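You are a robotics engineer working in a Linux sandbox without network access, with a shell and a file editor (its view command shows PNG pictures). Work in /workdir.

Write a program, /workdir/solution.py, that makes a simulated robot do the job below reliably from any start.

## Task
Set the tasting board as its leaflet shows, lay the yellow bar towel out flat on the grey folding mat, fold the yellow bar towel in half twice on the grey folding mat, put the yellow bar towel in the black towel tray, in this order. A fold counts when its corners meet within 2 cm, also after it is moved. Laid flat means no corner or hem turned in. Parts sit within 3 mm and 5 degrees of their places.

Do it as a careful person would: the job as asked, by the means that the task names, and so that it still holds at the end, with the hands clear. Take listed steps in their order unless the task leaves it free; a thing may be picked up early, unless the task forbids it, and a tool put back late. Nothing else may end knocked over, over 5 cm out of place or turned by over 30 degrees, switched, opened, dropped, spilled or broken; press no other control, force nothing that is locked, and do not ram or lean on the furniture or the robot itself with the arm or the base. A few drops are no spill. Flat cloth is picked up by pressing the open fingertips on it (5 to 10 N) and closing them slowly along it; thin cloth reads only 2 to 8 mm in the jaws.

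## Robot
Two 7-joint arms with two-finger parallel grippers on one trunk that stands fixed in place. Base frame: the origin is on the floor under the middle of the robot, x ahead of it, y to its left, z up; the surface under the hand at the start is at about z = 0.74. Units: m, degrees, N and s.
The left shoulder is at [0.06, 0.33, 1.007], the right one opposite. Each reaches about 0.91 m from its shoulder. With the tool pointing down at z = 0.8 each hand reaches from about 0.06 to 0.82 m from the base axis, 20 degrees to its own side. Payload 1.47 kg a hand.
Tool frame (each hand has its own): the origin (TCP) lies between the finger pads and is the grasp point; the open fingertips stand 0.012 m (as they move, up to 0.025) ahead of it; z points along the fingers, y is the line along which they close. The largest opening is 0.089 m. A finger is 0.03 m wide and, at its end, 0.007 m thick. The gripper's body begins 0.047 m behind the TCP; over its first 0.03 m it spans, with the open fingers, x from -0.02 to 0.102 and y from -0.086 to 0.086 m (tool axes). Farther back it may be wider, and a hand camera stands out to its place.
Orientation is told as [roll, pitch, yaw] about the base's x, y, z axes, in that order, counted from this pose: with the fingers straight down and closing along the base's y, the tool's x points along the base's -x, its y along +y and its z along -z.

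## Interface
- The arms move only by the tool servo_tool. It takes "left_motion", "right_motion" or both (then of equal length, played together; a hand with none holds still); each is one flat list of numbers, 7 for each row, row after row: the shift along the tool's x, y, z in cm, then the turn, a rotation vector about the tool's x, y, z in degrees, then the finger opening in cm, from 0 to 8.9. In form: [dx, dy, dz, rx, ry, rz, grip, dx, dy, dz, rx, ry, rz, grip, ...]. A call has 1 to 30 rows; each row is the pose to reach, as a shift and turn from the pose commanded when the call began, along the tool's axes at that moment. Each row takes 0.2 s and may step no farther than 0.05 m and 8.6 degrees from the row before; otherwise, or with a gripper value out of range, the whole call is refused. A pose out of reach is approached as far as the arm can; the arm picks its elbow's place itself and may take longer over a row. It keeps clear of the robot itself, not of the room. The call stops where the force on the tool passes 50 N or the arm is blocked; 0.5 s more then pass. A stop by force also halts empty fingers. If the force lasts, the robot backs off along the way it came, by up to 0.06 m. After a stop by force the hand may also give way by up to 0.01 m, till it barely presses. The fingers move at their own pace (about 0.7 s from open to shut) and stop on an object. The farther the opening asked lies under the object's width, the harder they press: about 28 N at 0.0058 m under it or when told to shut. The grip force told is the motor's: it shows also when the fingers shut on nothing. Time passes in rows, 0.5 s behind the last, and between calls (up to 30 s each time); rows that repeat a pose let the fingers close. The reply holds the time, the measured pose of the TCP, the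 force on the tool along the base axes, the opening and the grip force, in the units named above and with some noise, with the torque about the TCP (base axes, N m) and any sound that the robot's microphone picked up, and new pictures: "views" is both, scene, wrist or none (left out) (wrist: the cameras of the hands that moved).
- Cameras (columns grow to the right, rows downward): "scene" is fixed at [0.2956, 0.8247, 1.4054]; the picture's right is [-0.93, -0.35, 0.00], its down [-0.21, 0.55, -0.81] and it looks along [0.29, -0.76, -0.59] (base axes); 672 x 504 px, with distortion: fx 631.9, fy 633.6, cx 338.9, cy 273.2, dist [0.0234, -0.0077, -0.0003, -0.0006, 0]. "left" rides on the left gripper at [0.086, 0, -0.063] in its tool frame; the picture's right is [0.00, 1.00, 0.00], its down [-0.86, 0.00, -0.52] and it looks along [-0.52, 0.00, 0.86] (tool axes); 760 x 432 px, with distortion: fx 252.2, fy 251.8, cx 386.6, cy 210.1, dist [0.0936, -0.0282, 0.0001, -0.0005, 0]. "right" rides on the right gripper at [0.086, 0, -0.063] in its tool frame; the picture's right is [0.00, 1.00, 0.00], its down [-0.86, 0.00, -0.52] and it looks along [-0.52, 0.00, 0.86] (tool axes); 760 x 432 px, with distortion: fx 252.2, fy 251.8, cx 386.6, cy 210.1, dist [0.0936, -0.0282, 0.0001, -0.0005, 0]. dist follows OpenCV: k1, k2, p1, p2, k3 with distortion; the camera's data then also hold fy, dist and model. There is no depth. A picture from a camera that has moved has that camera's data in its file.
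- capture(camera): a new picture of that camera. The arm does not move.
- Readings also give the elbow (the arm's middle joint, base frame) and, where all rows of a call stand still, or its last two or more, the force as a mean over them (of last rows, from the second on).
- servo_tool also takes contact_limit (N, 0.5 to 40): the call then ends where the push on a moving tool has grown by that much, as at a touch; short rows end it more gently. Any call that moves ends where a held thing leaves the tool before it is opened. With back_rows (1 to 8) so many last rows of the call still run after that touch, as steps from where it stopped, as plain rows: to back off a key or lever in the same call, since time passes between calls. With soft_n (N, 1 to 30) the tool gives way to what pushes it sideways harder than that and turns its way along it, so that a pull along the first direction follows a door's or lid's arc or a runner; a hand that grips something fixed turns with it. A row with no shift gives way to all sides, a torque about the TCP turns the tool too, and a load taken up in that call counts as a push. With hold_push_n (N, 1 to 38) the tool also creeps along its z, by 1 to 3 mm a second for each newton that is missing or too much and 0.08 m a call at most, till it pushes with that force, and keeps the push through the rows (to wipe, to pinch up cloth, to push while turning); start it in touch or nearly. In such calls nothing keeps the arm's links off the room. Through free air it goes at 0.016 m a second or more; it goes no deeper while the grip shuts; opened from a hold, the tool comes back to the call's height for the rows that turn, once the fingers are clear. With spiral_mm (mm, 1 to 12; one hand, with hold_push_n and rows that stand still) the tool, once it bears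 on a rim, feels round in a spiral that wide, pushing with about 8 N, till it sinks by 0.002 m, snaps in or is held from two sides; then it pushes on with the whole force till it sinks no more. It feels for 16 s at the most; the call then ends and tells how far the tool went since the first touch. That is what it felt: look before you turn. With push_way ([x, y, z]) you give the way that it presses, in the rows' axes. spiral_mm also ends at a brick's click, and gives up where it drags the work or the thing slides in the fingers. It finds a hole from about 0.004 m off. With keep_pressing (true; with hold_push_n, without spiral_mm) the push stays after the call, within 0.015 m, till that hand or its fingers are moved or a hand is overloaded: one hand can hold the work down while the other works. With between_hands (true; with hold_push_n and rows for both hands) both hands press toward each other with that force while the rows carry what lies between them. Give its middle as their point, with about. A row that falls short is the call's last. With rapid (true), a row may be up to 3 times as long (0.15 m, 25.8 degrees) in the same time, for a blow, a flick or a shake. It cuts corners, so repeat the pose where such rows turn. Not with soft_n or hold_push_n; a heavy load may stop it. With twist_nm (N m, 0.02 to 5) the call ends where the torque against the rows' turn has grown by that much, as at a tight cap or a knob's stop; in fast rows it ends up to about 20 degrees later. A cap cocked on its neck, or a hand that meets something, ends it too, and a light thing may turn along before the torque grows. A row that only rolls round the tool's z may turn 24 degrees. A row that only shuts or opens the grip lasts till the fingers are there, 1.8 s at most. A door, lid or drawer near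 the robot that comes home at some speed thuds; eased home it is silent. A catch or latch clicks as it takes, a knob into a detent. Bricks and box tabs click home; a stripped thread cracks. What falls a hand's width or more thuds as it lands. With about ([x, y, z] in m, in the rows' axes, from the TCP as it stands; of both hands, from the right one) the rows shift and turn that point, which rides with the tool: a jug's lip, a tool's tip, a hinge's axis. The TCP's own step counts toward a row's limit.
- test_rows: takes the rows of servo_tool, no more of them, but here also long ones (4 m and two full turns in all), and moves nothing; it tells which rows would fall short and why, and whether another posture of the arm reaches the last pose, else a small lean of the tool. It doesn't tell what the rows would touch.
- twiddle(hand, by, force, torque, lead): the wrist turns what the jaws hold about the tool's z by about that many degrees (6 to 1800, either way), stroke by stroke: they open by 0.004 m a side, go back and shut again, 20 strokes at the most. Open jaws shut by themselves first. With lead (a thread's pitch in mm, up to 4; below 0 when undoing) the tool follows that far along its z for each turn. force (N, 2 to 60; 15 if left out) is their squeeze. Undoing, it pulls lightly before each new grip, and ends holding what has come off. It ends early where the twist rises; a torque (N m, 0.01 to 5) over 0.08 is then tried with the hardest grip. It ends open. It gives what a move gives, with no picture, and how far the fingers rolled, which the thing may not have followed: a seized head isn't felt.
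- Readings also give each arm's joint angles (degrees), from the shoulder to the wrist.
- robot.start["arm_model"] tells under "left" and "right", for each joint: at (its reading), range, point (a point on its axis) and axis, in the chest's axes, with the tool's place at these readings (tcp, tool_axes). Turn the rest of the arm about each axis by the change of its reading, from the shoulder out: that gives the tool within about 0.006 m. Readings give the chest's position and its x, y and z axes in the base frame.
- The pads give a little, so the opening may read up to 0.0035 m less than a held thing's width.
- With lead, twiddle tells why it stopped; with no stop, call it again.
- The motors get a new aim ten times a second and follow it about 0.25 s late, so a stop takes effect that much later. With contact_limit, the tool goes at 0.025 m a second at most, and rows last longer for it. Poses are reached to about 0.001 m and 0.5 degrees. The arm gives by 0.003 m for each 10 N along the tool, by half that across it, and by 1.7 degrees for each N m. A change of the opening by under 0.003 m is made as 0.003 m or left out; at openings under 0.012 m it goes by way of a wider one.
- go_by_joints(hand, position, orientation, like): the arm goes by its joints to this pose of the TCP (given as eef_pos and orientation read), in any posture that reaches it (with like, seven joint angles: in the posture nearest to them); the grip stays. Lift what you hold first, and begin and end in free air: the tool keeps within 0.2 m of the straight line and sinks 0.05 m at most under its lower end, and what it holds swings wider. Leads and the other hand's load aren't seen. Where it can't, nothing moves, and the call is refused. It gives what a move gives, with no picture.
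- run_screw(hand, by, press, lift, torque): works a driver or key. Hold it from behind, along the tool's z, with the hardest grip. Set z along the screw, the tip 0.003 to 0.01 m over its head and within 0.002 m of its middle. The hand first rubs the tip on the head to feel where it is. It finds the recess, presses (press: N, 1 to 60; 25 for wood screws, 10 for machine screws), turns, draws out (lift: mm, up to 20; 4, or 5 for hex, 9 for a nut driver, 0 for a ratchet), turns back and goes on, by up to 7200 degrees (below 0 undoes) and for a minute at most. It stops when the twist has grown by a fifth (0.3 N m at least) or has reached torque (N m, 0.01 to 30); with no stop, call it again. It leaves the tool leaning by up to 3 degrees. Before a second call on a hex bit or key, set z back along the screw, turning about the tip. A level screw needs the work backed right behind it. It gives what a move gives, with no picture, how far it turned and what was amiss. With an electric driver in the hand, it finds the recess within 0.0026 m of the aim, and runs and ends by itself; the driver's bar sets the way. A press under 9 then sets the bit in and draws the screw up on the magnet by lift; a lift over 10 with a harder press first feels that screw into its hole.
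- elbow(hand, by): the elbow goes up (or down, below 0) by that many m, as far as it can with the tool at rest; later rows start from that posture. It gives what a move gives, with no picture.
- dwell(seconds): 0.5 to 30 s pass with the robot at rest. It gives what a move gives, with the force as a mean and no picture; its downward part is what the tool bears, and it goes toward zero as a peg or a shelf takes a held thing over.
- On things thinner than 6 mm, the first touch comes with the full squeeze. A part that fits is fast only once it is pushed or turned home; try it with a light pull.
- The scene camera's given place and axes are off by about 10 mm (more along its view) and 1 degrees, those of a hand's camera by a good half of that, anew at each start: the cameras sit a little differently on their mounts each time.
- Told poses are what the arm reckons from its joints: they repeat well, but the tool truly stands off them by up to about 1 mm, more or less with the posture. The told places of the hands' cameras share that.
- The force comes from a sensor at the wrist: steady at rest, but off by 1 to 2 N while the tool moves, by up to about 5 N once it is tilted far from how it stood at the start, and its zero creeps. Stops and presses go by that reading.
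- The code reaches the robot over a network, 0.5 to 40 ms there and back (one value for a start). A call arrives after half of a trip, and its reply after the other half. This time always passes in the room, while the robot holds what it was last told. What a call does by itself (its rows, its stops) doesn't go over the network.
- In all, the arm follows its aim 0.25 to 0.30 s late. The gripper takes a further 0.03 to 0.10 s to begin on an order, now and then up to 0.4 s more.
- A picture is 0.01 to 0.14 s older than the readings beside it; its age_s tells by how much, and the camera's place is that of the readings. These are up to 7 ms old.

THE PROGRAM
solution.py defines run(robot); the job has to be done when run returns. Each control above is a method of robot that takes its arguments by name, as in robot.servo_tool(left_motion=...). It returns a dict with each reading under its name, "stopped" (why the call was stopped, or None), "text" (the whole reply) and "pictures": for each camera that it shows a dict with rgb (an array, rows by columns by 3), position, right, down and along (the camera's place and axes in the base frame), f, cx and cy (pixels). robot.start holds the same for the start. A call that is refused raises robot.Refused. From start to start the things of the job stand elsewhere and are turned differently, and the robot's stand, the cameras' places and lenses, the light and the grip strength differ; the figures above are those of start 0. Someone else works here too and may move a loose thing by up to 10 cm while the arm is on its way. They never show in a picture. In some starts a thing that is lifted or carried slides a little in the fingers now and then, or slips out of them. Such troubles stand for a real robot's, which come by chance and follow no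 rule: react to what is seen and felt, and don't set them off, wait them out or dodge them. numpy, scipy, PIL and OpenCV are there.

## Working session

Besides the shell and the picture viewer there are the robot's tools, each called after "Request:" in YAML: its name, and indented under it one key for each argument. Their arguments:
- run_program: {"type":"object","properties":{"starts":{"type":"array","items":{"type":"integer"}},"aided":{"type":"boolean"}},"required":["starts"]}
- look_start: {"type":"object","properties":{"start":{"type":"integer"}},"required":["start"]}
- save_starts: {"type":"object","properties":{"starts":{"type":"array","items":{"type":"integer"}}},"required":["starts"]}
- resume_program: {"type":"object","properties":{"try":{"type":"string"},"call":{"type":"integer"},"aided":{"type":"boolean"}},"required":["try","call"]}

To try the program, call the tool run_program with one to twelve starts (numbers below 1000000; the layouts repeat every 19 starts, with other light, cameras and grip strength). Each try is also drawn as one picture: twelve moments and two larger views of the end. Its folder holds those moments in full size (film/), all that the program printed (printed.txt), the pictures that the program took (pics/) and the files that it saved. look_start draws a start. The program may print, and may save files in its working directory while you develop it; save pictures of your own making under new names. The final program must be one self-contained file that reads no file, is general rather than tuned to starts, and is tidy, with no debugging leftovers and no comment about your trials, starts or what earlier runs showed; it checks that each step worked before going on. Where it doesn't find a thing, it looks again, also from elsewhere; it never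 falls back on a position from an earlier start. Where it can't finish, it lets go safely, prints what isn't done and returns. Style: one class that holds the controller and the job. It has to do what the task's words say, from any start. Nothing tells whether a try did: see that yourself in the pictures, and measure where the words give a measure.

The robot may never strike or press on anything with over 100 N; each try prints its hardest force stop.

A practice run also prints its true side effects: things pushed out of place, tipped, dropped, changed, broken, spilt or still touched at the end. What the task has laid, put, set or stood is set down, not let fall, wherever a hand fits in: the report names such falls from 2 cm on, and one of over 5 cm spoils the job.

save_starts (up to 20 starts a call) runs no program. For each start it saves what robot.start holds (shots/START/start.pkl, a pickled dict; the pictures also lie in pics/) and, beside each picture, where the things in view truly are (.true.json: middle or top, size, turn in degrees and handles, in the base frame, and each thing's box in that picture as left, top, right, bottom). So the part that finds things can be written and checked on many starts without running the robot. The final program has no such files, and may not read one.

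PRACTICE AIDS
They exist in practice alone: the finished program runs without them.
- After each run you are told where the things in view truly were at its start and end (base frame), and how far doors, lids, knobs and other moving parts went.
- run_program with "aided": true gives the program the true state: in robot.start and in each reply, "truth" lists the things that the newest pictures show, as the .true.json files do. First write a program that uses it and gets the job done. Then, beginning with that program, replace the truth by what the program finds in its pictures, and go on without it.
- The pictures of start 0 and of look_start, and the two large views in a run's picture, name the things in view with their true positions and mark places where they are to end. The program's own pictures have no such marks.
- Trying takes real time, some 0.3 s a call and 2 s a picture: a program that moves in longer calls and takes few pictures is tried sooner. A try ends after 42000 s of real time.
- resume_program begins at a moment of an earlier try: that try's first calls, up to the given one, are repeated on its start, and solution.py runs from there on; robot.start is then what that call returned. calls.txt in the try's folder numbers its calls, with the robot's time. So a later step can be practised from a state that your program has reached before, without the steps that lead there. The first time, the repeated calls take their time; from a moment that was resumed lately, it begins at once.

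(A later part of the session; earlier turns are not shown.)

View /workdir/tmp/a.png

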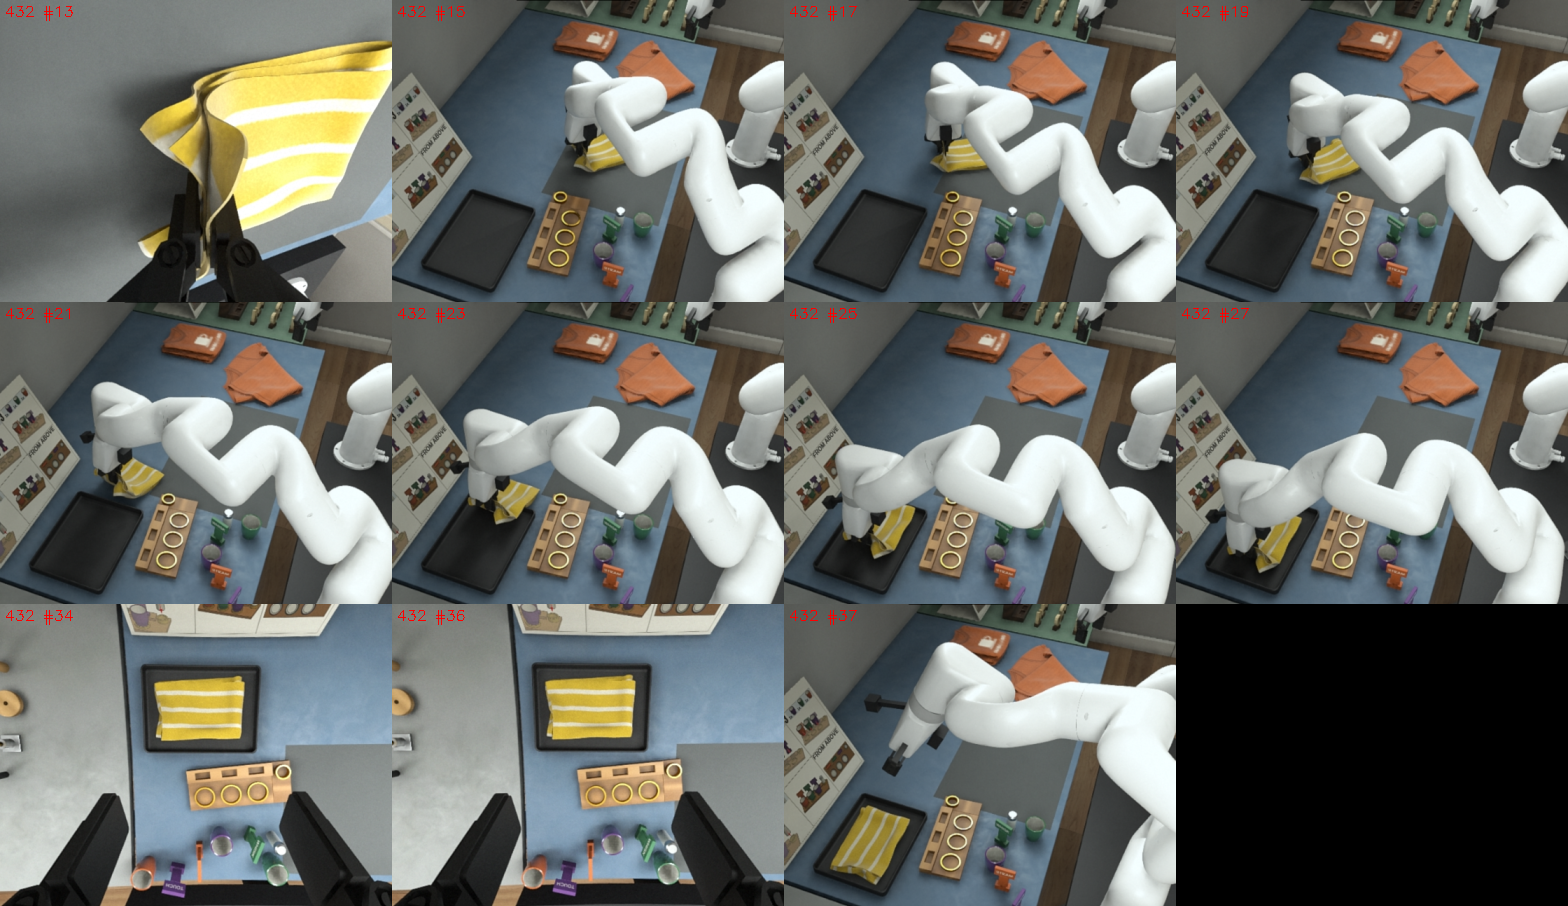

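```bash
cd /workdir && wc -l src/*.py && cat src/70_fold.py src/90_run.py && cat tmp/mk.sh tmp/x.sh
```

```text
  153 src/00_head.py
  119 src/10_things.py
  138 src/20_arms.py
  256 src/30_see.py
  345 src/40_board.py
  176 src/50_cloth.py
  336 src/60_towel.py
  292 src/70_fold.py
    4 src/90_run.py
 1819 total

    # ------------------------------------------------------------------ folding and stowing

    def fold_lengthwise(self, chart):
        """Lift the towel's long middle line at both ends, and draw the hanging halves down together."""
        def station(hand, back, up):
            return aim((FOLD_X + 0.01 + back, self.towel_place()[1] + SIDE[hand] * gap / 2), 0.766 + up, 90 * SIDE[hand])

        corners = self.quad(chart)
        ends = {LEFT: corners[:2], RIGHT: corners[2:]}
        middles = {hand: (one['tip'] + other['tip']) / 2 for hand, (one, other) in ends.items()}
        way = heading(middles[LEFT] - middles[RIGHT])

        def spots():
            return {hand: (middles[hand] - 0.022 * SIDE[hand] * unit(way), way - 90 + 90 * SIDE[hand]) for hand in HANDS}

        self.hover(spots(), OPEN)
        for hand in HANDS:
            close = self.see_close(hand)
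            middles[hand] = np.mean([self.end(close, corner, BREADTH / 2) for corner in ends[hand]], 0)
        self.note('middles', middles)
        if self.gather(spots(), 0.05, 6) < 0.0016:
            self.release(dict.fromkeys(HANDS))
            raise Mishap('the middle of the towel is missed')
        gap = norm(self.told[LEFT][:2] - self.told[RIGHT][:2])
        self.sweep({hand: [self.shifted(hand, up=0.12), station(hand, 0.22, 0.146)] for hand in HANDS}, pace=0.02, rest=3)
        slope = (0.21, 0.136), (0.11, 0.09), (0.025, 0.03), (0, 0.005)
        self.sweep({hand: [station(hand, *knot) for knot in slope] for hand in HANDS}, pace=0.02, rest=1)
        self.release(dict.fromkeys(HANDS), 0.03)

    def squared(self, chart, corner, reach=None):
        """A corner of the folded towel, made exact from its edges. With reach, so much of the fold gives its heading."""
        fold = self.edge(chart, beside(corner, 0.05, 0, 0)[:2], corner['short'])
        turn = 0
        if reach:
            turn = wrap(heading(self.edge(chart, beside(corner, reach, 0, 0)[:2], corner['short']) - fold) - corner['long'])
        long, short = corner['long'] + turn, corner['long'] + turn + 90 * np.sign(wrap(corner['short'] - corner['long']))
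        hem = self.edge(chart, beside(corner, 0, 0.06, 0)[:2], long)
        return {'tip': fold + (hem - fold) @ unit(long) * unit(long), 'long': long, 'short': short}

    def pinch_fold(self, corner):
        """Pinch the fold near a corner with the left hand. Returns the corner as it was found.

        One fingertip pins the cloth, and the other sweeps the fold up to it.
        """
        def fingers(width, up):
            return tipped(beside(corner, 0.017, 0.022 - width / 2, 0.0075 + up), yaw, -30 * unit(corner['long']), width)

        span = 0.034
        easy = easy_yaw(LEFT, corner['tip'])
        yaw = easy + wrap(corner['long'] + 180 - easy)
        for _ in range(3):
            if not self.travel({**REST, LEFT: fingers(span, 0.08)}, grip=span):
                raise Mishap('a hand does not reach the towel')
            corner = self.squared(self.see_close(LEFT, 0.004), corner)
            self.go(LEFT, fingers(span, 0.025))
            self.feel(LEFT, fingers(span, -0.02), 2)
            up = self.told[LEFT][2] - fingers(span, 0)[2]
            widths = span, span, *np.linspace(span, 0.013, 5), 0, 0, 0
            self.play({LEFT: [(fingers(width, up), width) for width in widths]}, hold_push_n=6)
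            self.go(LEFT, self.shifted(LEFT, up=0.008), rest=1)
            self.note('lifter', up * 1000, self.width(LEFT) * 1000)
            if self.width(LEFT) > 0.0013:
                return corner
            self.play({LEFT: [(fingers(width, up), width) for width in widths[:1:-1]]})
            self.go(LEFT, self.shifted(LEFT, up=0.06), pace=0.02)
        raise Mishap('the fold of the towel is missed')

    def clasp(self, corner):
        """Comb the hems that hang beside the left hand together, and take them with the right one, if it can."""
        def fingers(depth, up):
            return clasping(RIGHT, beside(corner, 0.025, 0.06, up) + depth * inward, inward, vec(0, 0, 1))

        inward = vec(*unit(corner['long'] + wrap(corner['short'] - corner['long']) / 3), 0)
        self.travel({RIGHT: fingers(-0.04, 0.165)}, grip=0.06)
        self.reading = self.robot.elbow(hand=RIGHT, by=0.3)
        for _ in range(2):
            self.go(RIGHT, fingers(-0.04, 0.125), rest=2)
            self.go(RIGHT, fingers(0.018, 0.125), pace=0.012, rest=2)
            widths = 0.05, 0.04, 0.035, 0.03, 0.026, 0.023, 0.02, 0.02
            comb = np.linspace((0.018, 0.125), (0.015, 0.095), len(widths))
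            self.play({RIGHT: [(fingers(*point), width) for point, width in zip(comb, widths)]})
            self.work_fingers({RIGHT: None}, (0.02, 0.013, 0, 0, 0))
            self.note('clasp', self.width(RIGHT) * 1000)
            if self.holds(RIGHT):
                return True
            self.go(RIGHT, grip=0.06, rest=3)
        self.travel({RIGHT: fingers(-0.06, 0.165)}, clear=0)
        return False

    def take_end(self, corner):
        """Raise an end of the halved towel by its fold, and pass it to the right hand. Returns its open corner."""
        corner = self.pinch_fold(corner)
        back, pinched = unit(corner['long']), self.shifted(LEFT)
        way = [tipped(beside(corner, *point), pinched[3], -lean * back)
               for *point, lean in ((0.04, 0.045, 0.06, 30), (0.055, 0.06, 0.155, 40))]
        if not self.sweep({LEFT: way}, pace=0.012, rest=2):
            raise Mishap('the towel has slipped out')
        if not self.clasp(corner):
            self.go(LEFT, way[0], pinched, pace=0.012)
            self.release({LEFT: corner['short'] + 180}, 0.034)
            raise Mishap('the hems of the towel are missed')
        self.work_fingers({LEFT: None}, (0, 0.013, 0.025, 0.03))
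        self.go(LEFT, self.shifted(LEFT, 0.02 * back, 0.025), self.shifted(LEFT, 0.09 * back, 0.1), pace=0.02)
        self.travel({LEFT: REST[LEFT]})
        return opposite(corner)

    def lay_end(self, corner):
        """Draw the hanging hems down till the folded corner lies at its place, and stroke them over flat."""
        slope = (0.176, 0.18, -15), (0.116, 0.13, -15), (0.066, 0.08, 7.5), (0.022, 0.04, 30)
        self.sweep({RIGHT: [hanging(corner, CLASP[0] + along, up, swing) for along, up, swing in slope]},
                   pace=0.015, rest=2)
        down = hanging(corner, CLASP[0] - 0.002, 0.02, 30)
        if not self.sweep({RIGHT: [down]}, pace=0.008, rest=2):
            raise Mishap('the towel has slipped out')
        out, way = vec(*-unit(corner['long']), 0), matrix(down)[:3, 1]
        way *= np.sign(way @ out)
        stroke = (0, 0), (0.013, 0.01), (0.02, 0.02), (0.02, 0.03), (0.02, 0.04), (0.02, 0.05)
        self.play({RIGHT: [(down + (*out * shift - way * width / 2, 0, 0, 0), width) for width, shift in stroke]})
        self.go(RIGHT, self.shifted(RIGHT, 0.02 * out[:2], 0.08), pace=0.015)
        self.go(RIGHT, self.shifted(RIGHT, up=0.1))
        self.untangle(RIGHT, -180)

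    def fold_across(self, chart):
        """Take the right end of the halved towel, draw the left one clear of the board, and lay them together."""
        _, goal, _, corner = self.quad(chart)
        corner = self.take_end(self.squared(chart, corner, 0.3))
        draw = max(goal['tip'][1] - min(self.board_end() - 0.14, self.mat[1, 3] + 0.08), 0.03)
        way = (0.05, 0.12, 30), (0.02, 0.16, 15), (0.155 - draw, 0.19, 15)
        if not self.sweep({RIGHT: [hanging(corner, *knot) for knot in way]}, pace=0.015, rest=2):
            raise Mishap('the towel has slipped out')
        near = goal['tip'] - draw * unit(corner['long'])
        self.travel({LEFT: aim(near + (-0.1, 0), 0.93, 180, (25, 0))}, grip=OPEN)
        close = self.see_close(LEFT, 0.008)
        goal = {**goal, 'tip': self.tip(close, near, diagonal(goal), 0.07)}
        hem = [self.edge(close, beside(goal, 0, across, 0)[:2], goal['long']) for across in (0.02, 0.11)]
        short = heading(hem[1] - hem[0])
        self.note('goal', goal['tip'] * 1000, short)
        goal = {'tip': beside(goal, 0.002, 0.002, 0)[:2], 'long': short + 90, 'short': short}
        self.travel({LEFT: REST[LEFT]})
        self.lay_end(goal)

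    def take_hems(self, hem, way):
        """Pin the folded towel with one left fingertip, and sweep its four hems up to it with the other.

        The hand is rolled so that the sweeping fingertip stays on the table while the other presses on the cloth.
        """
        def fingers(width, up):
            width = max(width, 0.005)
            thick = np.interp(width, (0.005, 0.013, 0.03), (0.004, 0.0045, 0.0038))
            roll = np.degrees(np.arcsin(thick / (width + 0.007)))
            ahead, down = width / 2 * unit(roll)
            point = vec(*hem + (ahead - NIP) * unit(way), TABLE + thick + up - down)
            return tipped(point, way + 90, stretching(LEFT, hem) - roll * unit(way), width)

        span = NIP + 0.01
        if not self.travel({**REST, LEFT: fingers(span, 0.08)}, grip=span):
            raise Mishap('a hand does not reach the towel')
        hem = self.edge(self.see_close(LEFT, 0.008), hem, way + 180)
        self.go(LEFT, fingers(span, 0.025))
        self.feel(LEFT, fingers(span, -0.02), 2)
        up = self.told[LEFT][2] - fingers(span, 0)[2]
        widths = span, span, *np.linspace(span, 0.013, 10), 0, 0, 0
        self.play({LEFT: [(fingers(width, up - 0.001 * (width == 0)), width) for width in widths]}, hold_push_n=10)
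        first = self.width(LEFT)
        self.go(LEFT, self.shifted(LEFT, 0.01 * unit(way), 0.03), pace=0.006, rest=1)
        self.note('hems', hem * 1000, way, up * 1000, first * 1000, self.width(LEFT) * 1000)
        self.look(LEFT)
        if self.width(LEFT) < 0.003:
            self.set_hems(way)
            raise Mishap('not all layers of the towel are caught')

    def set_hems(self, way):
        """Set the held hems down, and draw the towel back a little with the rear fingertip, so that they unroll."""
        def fingers(width, up, back=0):
            point = vec(*rear + (width / 2 - back) * unit(way), TABLE + up + width / 2 * np.sin(np.radians(20)))
            return tipped(point, self.told[LEFT][3], stretching(LEFT, rear) + 20 * unit(way), width)

        tool = matrix(self.told[LEFT])
        rear = (tool[:3, 3] + tool[:3, 2] * tip_length(0))[:2]
        self.go(LEFT, fingers(0, 0.02), pace=0.01)
        self.play({LEFT: [(fingers(width, 0.02), width) for width in (0, 0.013, 0.025, 0.037, 0.05, 0.05)]})
        self.feel(LEFT, fingers(0.05, 0), 2)
        up = self.told[LEFT][2] - fingers(0.05, 0)[2]
        self.note('set', up * 1000)
        self.play(self.steps({LEFT: [fingers(0.05, up, BACK)]}, pace=0.004), hold_push_n=3)
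        self.go(LEFT, self.shifted(LEFT, up=0.08), pace=0.02)

    def tow(self, way, knots):
        """Draw the folded towel by its hems through (x, y, height) knots. Returns its heading then.

        It stays flat, since its halves would slide apart if they hung. The hand turns as the towel trails it.
        """
        tool, lean = matrix(self.told[LEFT]), self.told[LEFT][4:]
        knots = np.array([tool[:3, 3] + tool[:3, 2] * tip_length(0) - (0, 0, TABLE), *knots])
        marks = np.r_[0, np.cumsum(norm(np.diff(knots, axis=0), axis=1))]
        tail, poses = knots[0, :2] - TRAIL * unit(way), []
        for mark in np.linspace(0, marks[-1], int(marks[-1] / 0.005) + 2)[1:]:
            *xy, up = (np.interp(mark, marks, values) for values in knots.T)
            way += wrap(heading(xy - tail) - way)
            tail = xy - TRAIL * unit(way)
            poses.append(tipped(vec(*xy, TABLE + up), way + 90, stretching(LEFT, xy) + lean * ramp(mark, 0.05, 0)))
        self.sweep({LEFT: poses}, pace=0.012, rest=2)
        self.note('towed', way, self.width(LEFT) * 1000)
        return way

    def stow(self, chart):
        """Draw the folded towel round behind the board and over the rim into the tray."""
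        way = 90
        for tries in itertools.count():
            self.find_tray()
            inside = carry(np.linalg.inv(self.tray), np.c_[chart['rim'], np.zeros(len(chart['rim']))])[:, :2]
            self.note('in tray', inside.min(0) * 1000, inside.max(0) * 1000)
            if (abs(inside) < (0.1, 0.135)).all():
                return
            if tries == 5:
                raise RuntimeError('the towel is not in the tray')
            middle, size, turn = cv2.minAreaRect(chart['rim'].astype(np.float32))
            way += wrap(turn + 90 * (size[1] > size[0]) - way, 180)
            hem = middle + max(size) / 2 * unit(way)
            try:
                if self.tray[1, 3] - middle[1] < 0.04:
                    self.slide(LEFT, vec(*middle), self.tray[:2, 3] - middle, 4)
                else:
                    self.take_hems(hem, way)
                    way = self.tow(way, self.course(hem - NIP * unit(way)))
                    self.set_hems(way)
                    middle = self.told[LEFT][:2] - 0.06 * unit(way)
            except Mishap as error:
                self.note('mishap', error)
                self.let_go()
            chart = self.see_towel(vec(*middle), 0.012)

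    def course(self, start):
        """The (x, y, height) knots that lead the hand from a place round the board's end and along the tray."""
        along = unit(90 + wrap(heading(self.tray[:2, 1]) - 90, 180))
        lane = [(*self.tray[:2, 3] + (0.005, 0) + mark * along, up) for mark, up in (
            (-0.25, 0.03), (-0.19, 0.06), (-0.1, 0.06), (-0.02, 0.035), (0.118 - NIP, 0.02))]
        bend = [(lane[0][0] - 0.07, min(start[1] + 0.03, self.board_end() - 0.12), 0.02)] * int(start[0] < lane[0][0] - 0.08)
        return bend + [knot for knot in lane[:-1] if knot[1] > start[1] + 0.03] + lane[-1:]

    # ------------------------------------------------------------------ the job

    def fold(self, step, chart, before, after):
        """Fold the towel from one size to another. Returns its chart then, or None if it has to be laid out anew.

        Halves that do not meet make the outline wider by half as much.
        """
        for _ in range(3):
            try:
                step(chart)
            except Mishap as error:
                self.note('mishap', error)
                self.let_go()
            chart = self.see_towel(vec(FOLD_X + 0.07, self.towel_place()[1]), 0.01 if after[1] < LENGTH else 0.006)
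            misfit = self.misfit(chart, *after)
            self.note('FOLD', misfit * 1000)
            if abs(misfit).max() < 0.021 and misfit[:4][np.tile(np.less(after, before), 2)].max() < 0.012:
                return chart
            if abs(self.misfit(chart, *before)).max() > 0.03:
                break
        return None

    def fold_twice(self):
        """Lay the towel out and fold it, from the beginning again if a fold fails. Returns its chart."""
        sizes = (BREADTH, LENGTH), (BREADTH / 2, LENGTH), (BREADTH / 2, LENGTH / 2)
        for _ in range(3):
            chart = self.fold(self.fold_lengthwise, self.lay_out(), *sizes[:2])
            chart = chart and self.fold(self.fold_across, chart, *sizes[1:])
            if chart:
                return chart
        raise RuntimeError('the corners of the towel do not meet')

    def run(self):
        undone = ['set the tasting board', 'lay out and fold the towel', 'put the towel in the tray']
        try:
            self.travel({RIGHT: REST[RIGHT]})
            self.set_board()
            self.make_room()
            del undone[0]
            self.find_tray()
            self.calibrate_right()
            chart = self.fold_twice()
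            del undone[0]
            self.stow(chart)
            undone = ['keep the tasting board set']
            self.set_board()
            self.travel(REST)
        except (RuntimeError, self.robot.Refused) as error:
            print(f'Not done: {"; ".join(undone)} ({error}).')
            with contextlib.suppress(self.robot.Refused):
                self.let_go()


def run(robot):
    Job(robot).run()
# stub that runs src/ with recording; the checksum tells versions apart
cd /workdir; cat src/*.py > /tmp/m.py; python tmp/lint.py || exit 1
printf "import sys; sys.path.insert(0,'/workdir/dev')\nimport dbg  # %s\ndef run(robot): dbg.launch(robot)\n" "$(md5sum < /tmp/m.py | cut -c1-8)" > solution.py
# x.sh < trial text : makes solution.py
cd /workdir; { printf "import sys; sys.path.insert(0,'/workdir/dev')\nimport dbg  # %s\nTEXT=r'''\n" "$(cat src/*.py dev/x.py | md5sum | cut -c1-8)"; cat; printf "'''\ndef run(robot): dbg.trial(robot,TEXT)\n"; } > solution.py
```

```bash
cd /workdir && cat src/00_head.py src/10_things.py src/20_arms.py
```

```text
"""Set the tasting board, then lay out, fold and stow the bar towel."""
import contextlib
import itertools

import cv2
import numpy as np
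from numpy.linalg import norm
from scipy import ndimage
from scipy.spatial.transform import Rotation

LEFT, RIGHT = 'left', 'right'
HANDS = (LEFT, RIGHT)
SIDE = {LEFT: 1, RIGHT: -1}
SHOULDER = {hand: np.array([0.06, 0.33 * SIDE[hand]]) for hand in HANDS}
TABLE = 0.74
OPEN = 0.089
REACH = 0.705   # How far from its shoulder a hand works on the table.
PLAY = 0.017    # How much wider than a part the fingers open to pass it.


Mishap = RuntimeError


def vec(*values):
    return np.array(values, float)


def unit(heading):
    return vec(np.cos(np.radians(heading)), np.sin(np.radians(heading)))


def heading(v):
    return float(np.degrees(np.arctan2(v[1], v[0])))


def wrap(angle, period=360):
    return (angle + period / 2) % period - period / 2


def diagonal(corner):
    """The heading from a corner of the towel into the cloth."""
    return corner['long'] + wrap(corner['short'] - corner['long']) / 2


def ramp(x, zero, one):
    return np.clip((x - zero) / (one - zero), 0, 1)


def frame(xy, yaw=0.0, z=TABLE):
    """4 x 4 pose of an upright thing."""
    pose = np.eye(4)
    pose[:3, :3] = Rotation.from_euler('z', yaw, degrees=True).as_matrix()
    pose[:3, 3] = xy[0], xy[1], z
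    return pose


def carry(pose, points):
    return np.asarray(points) @ pose[:3, :3].T + pose[:3, 3]


def circle(radius, z, x=0.0, y=0.0):
    turn = np.linspace(0, 2 * np.pi, 33)
    return np.stack([x + radius * np.cos(turn), y + radius * np.sin(turn), np.full(33, z)], 1)


def rectangle(half_x, half_y, z, x=0.0, y=0.0):
    return np.array([(x + i * half_x, y + j * half_y, z)
                     for i, j in ((1, 1), (-1, 1), (-1, -1), (1, -1), (1, 1))])


def block(half_x, half_y, foot, top, x=0.0, y=0.0):
    return np.vstack([rectangle(half_x, half_y, z, x, y)[:4] for z in (foot, top)])


def lathe(*profile, every=1):
    return np.vstack([circle(radius, z)[:-1:every] for radius, z in profile])


def aim(xy, z, yaw, lean=(0, 0)):
    """A hand's pose: place, turn about the vertical, and the way (degrees) that the fingers lean."""
    return vec(xy[0], xy[1], z, yaw, *lean)


def matrix(pose):
    turn = Rotation.from_rotvec([pose[5], -pose[4], 0], degrees=True) * Rotation.from_euler('z', pose[3], degrees=True)
    tool = np.eye(4)
    tool[:3, :3], tool[:3, 3] = turn.as_matrix() * (-1, 1, -1), pose[:3]
    return tool


def unmatrix(tool, near):
    """The hand's pose for a 4 x 4 tool pose, with the yaw nearest to the given one."""
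    lean = unit(heading(tool[:2, 2])) * np.degrees(np.arccos(np.clip(-tool[2, 2], -1, 1)))
    upright = Rotation.from_rotvec([-lean[1], lean[0], 0], degrees=True).apply(-tool[:3, 0])
    return aim(tool[:2, 3], tool[2, 3], near + wrap(heading(upright) - near), lean)


REST = {hand: aim((0.3, 0.45 * SIDE[hand]), 1.05, 200 * SIDE[hand]) for hand in HANDS}


def easy_yaw(hand, xy):
    """The middle of the wrist's range over this place; it turns 170 degrees to either side."""
    return heading(vec(*xy[:2]) - SHOULDER[hand]) + 180 * SIDE[hand]


def tip_length(width):
    return float(np.interp(width, *FINGERTIP))


def beside(corner, along, across, up):
    """A point by its distances from a corner of the towel: along the long edge, across, and over the table."""
    return vec(*corner['tip'] + along * unit(corner['long']) + across * unit(corner['short']), TABLE + up)


def tipped(point, yaw, lean, width=0):
    """The hand's pose that has the middle between its fingertips at a point."""
    return aim(point, point[2], yaw, lean) - (*matrix(aim((0, 0), 0, yaw, lean))[:3, 2] * tip_length(width), 0, 0, 0)


def clasping(hand, point, inward, fold):
    """The hand's pose that holds cloth by its faces, given the ways from the hem inward and to the folded edge.

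    The fingers come in aslant from the side of the fold.
    """
    cos, sin = unit(35)
    x, z = -cos * fold - sin * inward, cos * inward - sin * fold
    tool = np.eye(4)
    tool[:3] = np.c_[x, np.cross(z, x), z, point - z * tip_length(0)]
    return unmatrix(tool, easy_yaw(hand, point))


def hanging(corner, along, up, swing):
    """The right hand's pose that holds the hems over the place of an open corner, swung by some degrees toward the cloth.

    As long as the cloth hangs, its middle is under the fingers.
    """
    cos, sin = unit(swing)
    across = np.interp(up, (0.04, 0.12), (CLASP[1], BREADTH / 4))
    return clasping(RIGHT, beside(corner, along, across, up), vec(*sin * unit(corner['long']), -cos),
                    vec(*unit(corner['short']), 0))


def stretching(hand, xy):
    """The lean that lets a hand reach a place on the table."""
    out = vec(*xy[:2]) - SHOULDER[hand]
    return unit(heading(out)) * np.interp(norm(out), (0.68, REACH, 0.785, 0.83, 0.865), (0, 3, 20, 32, 44))


def opposite(corner):
    """The other corner at the same end of the folded towel."""
    return {'tip': beside(corner, 0, BREADTH / 2, 0)[:2], 'long': corner['long'], 'short': corner['short'] + 180}


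def spots(colour, weight, points):
    """A clue to a thing: this colour is seen at these points of it (or not, with a weight below 0)."""
    return colour, weight, np.array(list(points), float)


def grid(xs, ys, *zs):
    return itertools.product(xs, ys, zs)


def border(half_x, half_y, z):
    """Points along the sides of a rectangle."""
    shares = np.linspace(-0.9, 0.9, 15)
    return [*grid((-half_x, half_x), shares * half_y, z), *grid(shares * half_x, (-half_y, half_y), z)]


# How far the fingertips stand ahead of the tool's origin, by opening.
FINGERTIP = (0, 0.02, 0.03, 0.04, 0.05, 0.07, OPEN), (0.0245, 0.0255, 0.0254, 0.0246, 0.0233, 0.019, 0.0125)
# Hue, its spread, and the least saturation.
HUES = {'orange': (14, 8, 0.38), 'green': (133, 33, 0.2), 'purple': (277, 24, 0.25), 'wood': (38, 16, 0.2)}
PARTS_AREA = (0.12, 0.84), (-0.30, 0.64)

MAT = {
    'solids': [], 'lines': [rectangle(0.17, 0.245, 0)], 'step': 0.01, 'turns': range(-45, 46, 3),
    'area': ((0.1, 0.8), (-0.65, 0.35)), 'cell': 0.005,
    'clues': [spots('blue', -1, border(0.162, 0.237, 0)), spots('blue', 1, border(0.178, 0.253, 0))]}
TRAY = {
    'solids': [], 'lines': [rectangle(0.1, 0.135, 0.025)], 'step': 0.01, 'turns': range(-90, 90, 4),
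    'area': ((0.3, 1.0), (-0.1, 0.7)), 'cell': 0.005,
    'clues': [spots('dark', 0.5, border(0.088, 0.123, 0.012)), spots('blue', -1, border(0.092, 0.127, 0.02)),
              spots('blue', 0.7, border(0.112, 0.147, 0.012))]}

# The board's x runs toward the shaker's end and its y toward the signs' slots.
COLUMNS = {'orange': -0.0885, 'green': -0.0225, 'purple': 0.0435}
CUP_ROW, SIGN_ROW, SHAKER_SEAT = -0.0188, 0.0362, (0.1055, 0.0273)
BOARD = {
    'solids': [], 'step': 0.005, 'turns': range(0, 180, 5), 'area': PARTS_AREA, 'cell': 0.0025,
    'lines': [line for x in COLUMNS.values() for line in (
        circle(0.022, 0.019, x, CUP_ROW), circle(0.0256, 0.019, x, CUP_ROW),
        rectangle(0.0187, 0.0089, 0.019, x, SIGN_ROW))]
    + [circle(0.0143, 0.024, *SHAKER_SEAT), circle(0.0183, 0.024, *SHAKER_SEAT),
       rectangle(0.105, 0.016, 0.019, -0.0225, 0.0365),
       np.c_[[-0.1275, -0.1275, 0.1275, 0.1275], [0.02, -0.0525, -0.0525, 0.0525], [0.011] * 4]],
    'clues': [spots('wood', 1, grid(np.arange(-0.12, 0.121, 0.01), np.arange(-0.045, 0.046, 0.01), 0.015)),
              spots('wood', -0.7, grid(np.arange(-0.12, 0.121, 0.01), (-0.065, 0.065), 0.015)),
              spots('wood', -0.3, grid((-0.14, 0.14), np.arange(-0.045, 0.046, 0.01), 0.015))]}
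# A part's origin is the middle of its foot. hold: how high on it the fingertips come.
# floor: the height of its seat over the table; rim: the seat's depth.
# clues find it standing, body in any pose. waists: heights at which it is taken
# when it lies, with its width there; depth: how far the fingertips then pass its axis.
SIGN = {
    'solids': [block(0.0178, 0.0079, 0, 0.016), block(0.0118, 0.0038, 0.016, 0.054),
               block(0.0248, 0.0039, 0.054, 0.08)],
    'lines': [rectangle(0.0248, 0.0039, 0.08), rectangle(0.0178, 0.0079, 0.016)],
    'step': 0.0025, 'turns': range(0, 180, 10), 'area': PARTS_AREA, 'cell': 0.0025,
    'height': 0.08, 'width': 0.008, 'hold': 0.057, 'floor': 0.009, 'rim': 0.01,
    'waists': [(0.067, 0.0496), (0.035, 0.0236), (0.008, 0.0356)], 'depth': 0.007,
    'clues': [spots('own', 0.35, grid(np.arange(-0.02, 0.021, 0.005), [0], 0.076)),
              spots('own', 0.35, grid(np.arange(-0.02, 0.021, 0.005), [0], 0.058)),
              spots('own', 0.3, grid((-0.008, 0, 0.008), [0], 0.034)),
              spots('own', -0.3, grid((-0.023, 0.023), [0], 0.034)),
              spots('own', -0.3, grid((-0.01, 0, 0.01), (-0.014, 0.014), 0.058))],
    'body': [spots('own', 0.4, grid((-0.021, -0.007, 0.007, 0.021), [0], 0.058, 0.076)),
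             spots('own', 0.25, grid((-0.008, 0.008), [0], 0.022, 0.034, 0.046)),
             spots('own', 0.35, block(0.014, 0.004, 0.004, 0.012)),
             spots('own', -0.3, grid((-0.02, 0.02), [0], 0.025, 0.035, 0.045)),
             spots('own', -0.15, grid((-0.012, 0.012), [0], -0.007, 0.086)),
             spots('own', -0.15, grid((-0.03, 0.03), [0], 0.008, 0.067)),
             spots('own', -0.2, grid((-0.008, 0.008), (-0.014, 0.014), 0.03, 0.07))]}
CUP = {
    'solids': [lathe((0.0197, 0), (0.0197, 0.009)), lathe((0.0197, 0.009), (0.0252, 0.02), (0.026, 0.052))],
    'lines': [circle(0.0231, 0.052)], 'step': 0.003, 'turns': [0], 'area': PARTS_AREA, 'cell': 0.0025,
    'height': 0.052, 'width': 0.052, 'hold': 0.037, 'floor': 0.012, 'rim': 0.007,
    'waists': [(0.032, 0.05), (0.015, 0.047)], 'depth': 0.016,
    'clues': [spots('own', 0.7, circle(0.0245, 0.052)), spots('own', 0.3, circle(0.021, 0.025)),
              spots('white', 0.3, circle(0.016, 0.052)), spots('own', -0.6, circle(0.012, 0.052))],
    'body': [spots('own', 0.9, lathe((0.017, 0.003), (0.021, 0.018), (0.022, 0.034), (0.0245, 0.049), every=4)),
             spots('own', -0.6, lathe((0.012, -0.006), (0.026, 0), (0.03, 0.025), (0.031, 0.054), every=4)),
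             spots('white', 0.15, lathe((0.013, 0.05), every=4)), spots('own', -0.15, lathe((0.013, 0.056), every=4))]}
SHAKER = {
    'solids': [lathe((0.0127, 0), (0.0132, 0.054), (0.0102, 0.058))],
    'lines': [circle(0.0102, 0.058)], 'step': 0.003, 'turns': [0], 'area': PARTS_AREA, 'cell': 0.0025,
    'height': 0.058, 'width': 0.026, 'hold': 0.034, 'floor': 0.012, 'rim': 0.012,
    'waists': [(0.034, 0.026), (0.015, 0.026)], 'depth': 0.012,
    'clues': [spots('white', 0.3, circle(0.005, 0.058)), spots('white', 0.3, circle(0.005, 0.02)),
              spots('edge', 0.6, circle(0.0105, 0.058)), spots('edge', -0.4, circle(0.003, 0.058)),
              spots('white', -0.2, circle(0.022, 0.058))],
    'body': [spots('pale', 1, lathe((0.009, 0.004), (0.009, 0.022), (0.009, 0.04), every=4)),
             spots('pale', -0.8, lathe((0.009, -0.006), (0.02, 0.004), (0.02, 0.022), (0.02, 0.04), every=4)),
             spots('pale', -0.2, lathe((0.011, 0.051), every=4)),
             spots('edge', 0.3, lathe((0.011, 0.051), (0.009, 0.058), every=4))]}
# The leaflet's order of work: name -> shape, colour and place on the board.
PARTS = {**{f'{colour} sign': (SIGN, colour, (x, SIGN_ROW)) for colour, x in COLUMNS.items()},
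         **{f'{colour} cup': (CUP, colour, (x, CUP_ROW)) for colour, x in COLUMNS.items()},
         'shaker': (SHAKER, 'white', SHAKER_SEAT)}



# The towel's stripes run along its long side.
LENGTH, BREADTH, PITCH = 0.41, 0.27, 0.0394
FOLD_X = 0.36           # How far ahead the first fold comes to lie, so that both hands can work at its ends.
TRAIL = 0.09            # The folded towel follows the hand like a trailer of this length.
NIP = 0.06              # How far inside its hems the folded towel is pinned, so that all layers can buckle.
BACK = 0.015
CLASP = 0.034, 0.055    # Where the folded towel is held by its faces: how far from the hems and from the fold.
TOWEL_AREA, CELL = ((0.1, 1.0), (-0.7, 0.6)), 0.002
# What lies around a corner of the towel: a map, its mean that counts as wrong and as right, and the lines
# whose greatest mean counts: from, to, and how far across the stripes, all from the end of the outermost stripe.
CORNER = [('stripe', 0.4, 0.9, 0.004, 0.03, [0]),
          ('stripe', 0.2, 0.7, 0.03, 0.06, [-0.003, 0.003]),
          ('stripe', 0.3, 0.8, 0.007, 0.045, [PITCH - 0.002, PITCH + 0.002]),
          ('stripe', -0.8, 0.6, 0.01, 0.03, 2 * PITCH + vec(-0.005, 0, 0.005)),
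          ('stripe', 0.5, 0.1, 0, 0.05, PITCH / 2 + vec(-0.004, 0.004)),
          ('stripe', 0.6, 0.15, 0.002, 0.04, [-0.011]),
          ('stripe', 0.6, 0.1, -0.009, -0.003, [0]),
          ('stripe', 0.6, 0.2, -0.02, -0.008, [PITCH]),
          ('stripe', 0.8, 0.45, 0.005, 0.05, np.arange(-0.052, -0.025, 0.004)),
          ('cloth', 0.4, 0.8, 0.004, 0.05, [-0.009]),
          ('cloth', -0.5, 0.8, 0.055, 0.085, [0]),
          ('cloth', 0.6, 0.9, 0.01, 0.07, [0.06])]
class Job:
    """The arms' controller, the eyes and the steps of the job. A step that fails raises RuntimeError."""

    def __init__(self, robot):
        self.robot = robot
        self.reading = robot.start
        self.grip = {hand: self.width(hand) for hand in HANDS}
        self.told = {hand: unmatrix(self.tool(hand), self.wrist_yaw(hand)) for hand in HANDS}
        self.mount = {hand: np.zeros(6) for hand in HANDS}
        self.dice = np.random.default_rng(0)
        self.board = self.mat = self.tray = None
        self.parts = {}
        self.held = None
        self.laid_corners = []

    # ------------------------------------------------------------------ arms

    def tool(self, hand):
        tool = np.eye(4)
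        turn = Rotation.from_euler('xyz', self.reading[hand + '_orientation'], degrees=True)
        tool[:3, :3], tool[:3, 3] = turn.as_matrix() * (-1, 1, -1), self.reading[hand + '_eef_pos']
        return tool

    def wrist_yaw(self, hand):
        """Roughly the hand's yaw, counted through whole turns as the last joint stands."""
        return easy_yaw(hand, self.reading[hand + '_eef_pos']) + SIDE[hand] * self.reading[hand + '_joint angles'][6]

    def pose(self, hand):
        return unmatrix(self.tool(hand), self.told[hand][3])

    def shifted(self, hand, xy=(0, 0), up=0.0):
        return self.told[hand] + (*xy, up, 0, 0, 0)

    def width(self, hand):
        return self.reading[hand + '_width']

    @staticmethod
    def rows(origin, steps):
        """The controller's rows for (pose, opening) steps."""
        rows = []
        for pose, width in steps:
            step = np.linalg.inv(matrix(origin)) @ matrix(pose)
            turn = Rotation.from_matrix(step[:3, :3]).as_rotvec(degrees=True)
            rows += [*step[:3, 3] * 100, *turn, np.clip(width * 100, 0, 8.9)]
        return [float(number) for number in rows]

    def play(self, steps, **options):
        """Run each hand's steps, all hands together. Returns whether they ran to their end."""
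        for first in range(0, min(map(len, steps.values())), 30):
            batch = {hand: steps[hand][first:first + 30] for hand in steps}
            motions = {hand + '_motion': self.rows(self.told[hand], batch[hand]) for hand in steps}
            self.reading = self.robot.servo_tool(**motions, **options)
            ended = self.reading['stopped'] or 'out of reach' in self.reading['text']
            for hand in steps:
                goal, self.grip[hand] = batch[hand][-1]
                self.told[hand][3] = min((pose for pose, _ in batch[hand][::-1]),
                                         key=lambda pose: norm(matrix(pose) - self.tool(hand)))[3]
                error = self.pose(hand) - goal
                self.told[hand] = goal + error * (1 if ended or options or norm(error[:3]) > 0.003 else 0.3)
            if ended:
                return False
        return True

    def steps(self, ways, pace=0.04, rest=0, ease=True):
        """Even steps from where the hands are through their waypoints, which they pass together."""
        knots = {hand: np.array([self.told[hand], *way]) for hand, way in ways.items()}
        legs = np.diff(list(knots.values()), axis=1)
        cost = np.maximum(norm(legs[..., :3], axis=2) / pace, norm(legs[..., 3:], axis=2) / 7.5).max(0) + 1e-6
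        marks = np.r_[0, np.cumsum(cost)]
        speed = np.ones(int(np.ceil(marks[-1])))
        if ease and len(speed) > 1:
            speed = np.r_[0.25, 0.6, speed[2:], 0.75, 0.45, 0.15]
        times = np.r_[np.cumsum(speed) / speed.sum(), np.ones(rest)] * marks[-1]
        return {hand: [(pose, self.grip[hand]) for pose in np.stack([np.interp(times, marks, k) for k in way.T], 1)]
                for hand, way in knots.items()}

    def move(self, ways, pace=0.04, rest=0, grip=None):
        if grip is not None:
            self.grip.update(dict.fromkeys(ways, grip))
        return self.play(self.steps(ways, pace, rest))

    def go(self, hand, *way, **options):
        return self.move({hand: way or [self.told[hand]]}, **options)

    def feel(self, hand, pose, force, pace=0.004):
        """Go toward a pose until something is touched. Returns whether it was."""
        self.play(self.steps({hand: [pose]}, pace, ease=False), contact_limit=force)
        return bool(self.reading['stopped'])

    def reaches(self, hand, *way):
        """Whether the hand can follow this way from where it is."""
        steps = self.steps({hand: way}, ease=False)[hand]
        steps = steps[::-1][::len(steps) // 30 + 1][::-1]
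        reply = self.robot.test_rows(**{hand + '_motion': self.rows(self.told[hand], steps)})
        return 'would fall short' not in reply['text']

    def travel(self, goals, clear=0.93, grip=None):
        """Rise to a height that is clear of everything, cross over, and come down on the goals.

        An arm that has become twisted is straightened if its hand ends empty and high over the table.
        """
        def high(hand, pose):
            far = norm(pose[:2] - SHOULDER[hand]) > 0.66
            return pose if pose[2] >= clear else aim(pose, clear, pose[3], pose[4:] * far)

        ways = {hand: [high(hand, self.told[hand]), high(hand, goal), goal] for hand, goal in goals.items()}
        through = self.move(ways, rest=1, grip=grip)
        if self.reading['stopped']:
            return False
        for hand, goal in goals.items():
            if not through and (norm(self.pose(hand) - goal) > 8 or norm(self.pose(hand)[:3] - goal[:3]) > 0.02):
                self.untangle(hand, goal[3])
                self.go(hand, high(hand, goal), goal, rest=1)
            twisted = abs(self.reading[hand + '_joint angles'][2]) > 20
            if twisted and self.pose(hand)[2] > 1 and not (self.held or self.holds(hand)):
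                self.unwind(hand, goal)
        return through or all(norm(self.pose(hand)[:3] - goal[:3]) < 0.005 for hand, goal in goals.items())

    def untangle(self, hand, yaw):
        """Draw a hand toward its shoulder, and give its arm an easy posture there."""
        xy = SHOULDER[hand] + 0.42 * unit(heading(self.told[hand][:2] - SHOULDER[hand]))
        near = 0.8 * self.told[hand][:2] + 0.2 * xy
        self.go(hand, aim(near, max(self.told[hand][2], 0.9), self.told[hand][3]), aim(xy, 1.02, self.told[hand][3]))
        if self.pose(hand)[2] > 0.95:
            self.unwind(hand, aim(xy, 1.02, easy_yaw(hand, xy) + np.clip(yaw - easy_yaw(hand, xy), -150, 150)))

    def unwind(self, hand, pose):
        """Go by the joints to a pose in free air, in the posture that has the elbow on top."""
        way = heading(pose[:2] - SHOULDER[hand])
        like = vec(-way * SIDE[hand], -17, 0, 120, 0, 75, (pose[3] - easy_yaw(hand, pose)) * SIDE[hand])
        turn = Rotation.from_matrix(matrix(pose)[:3, :3] * (-1, 1, -1)).as_euler('xyz', degrees=True)
        try:
            self.reading = self.robot.go_by_joints(hand=hand, position=pose[:3].tolist(), orientation=turn.tolist(),
                                                   like=like.tolist())
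        except self.robot.Refused:
            return
        self.told[hand] = unmatrix(self.tool(hand), self.wrist_yaw(hand))
```

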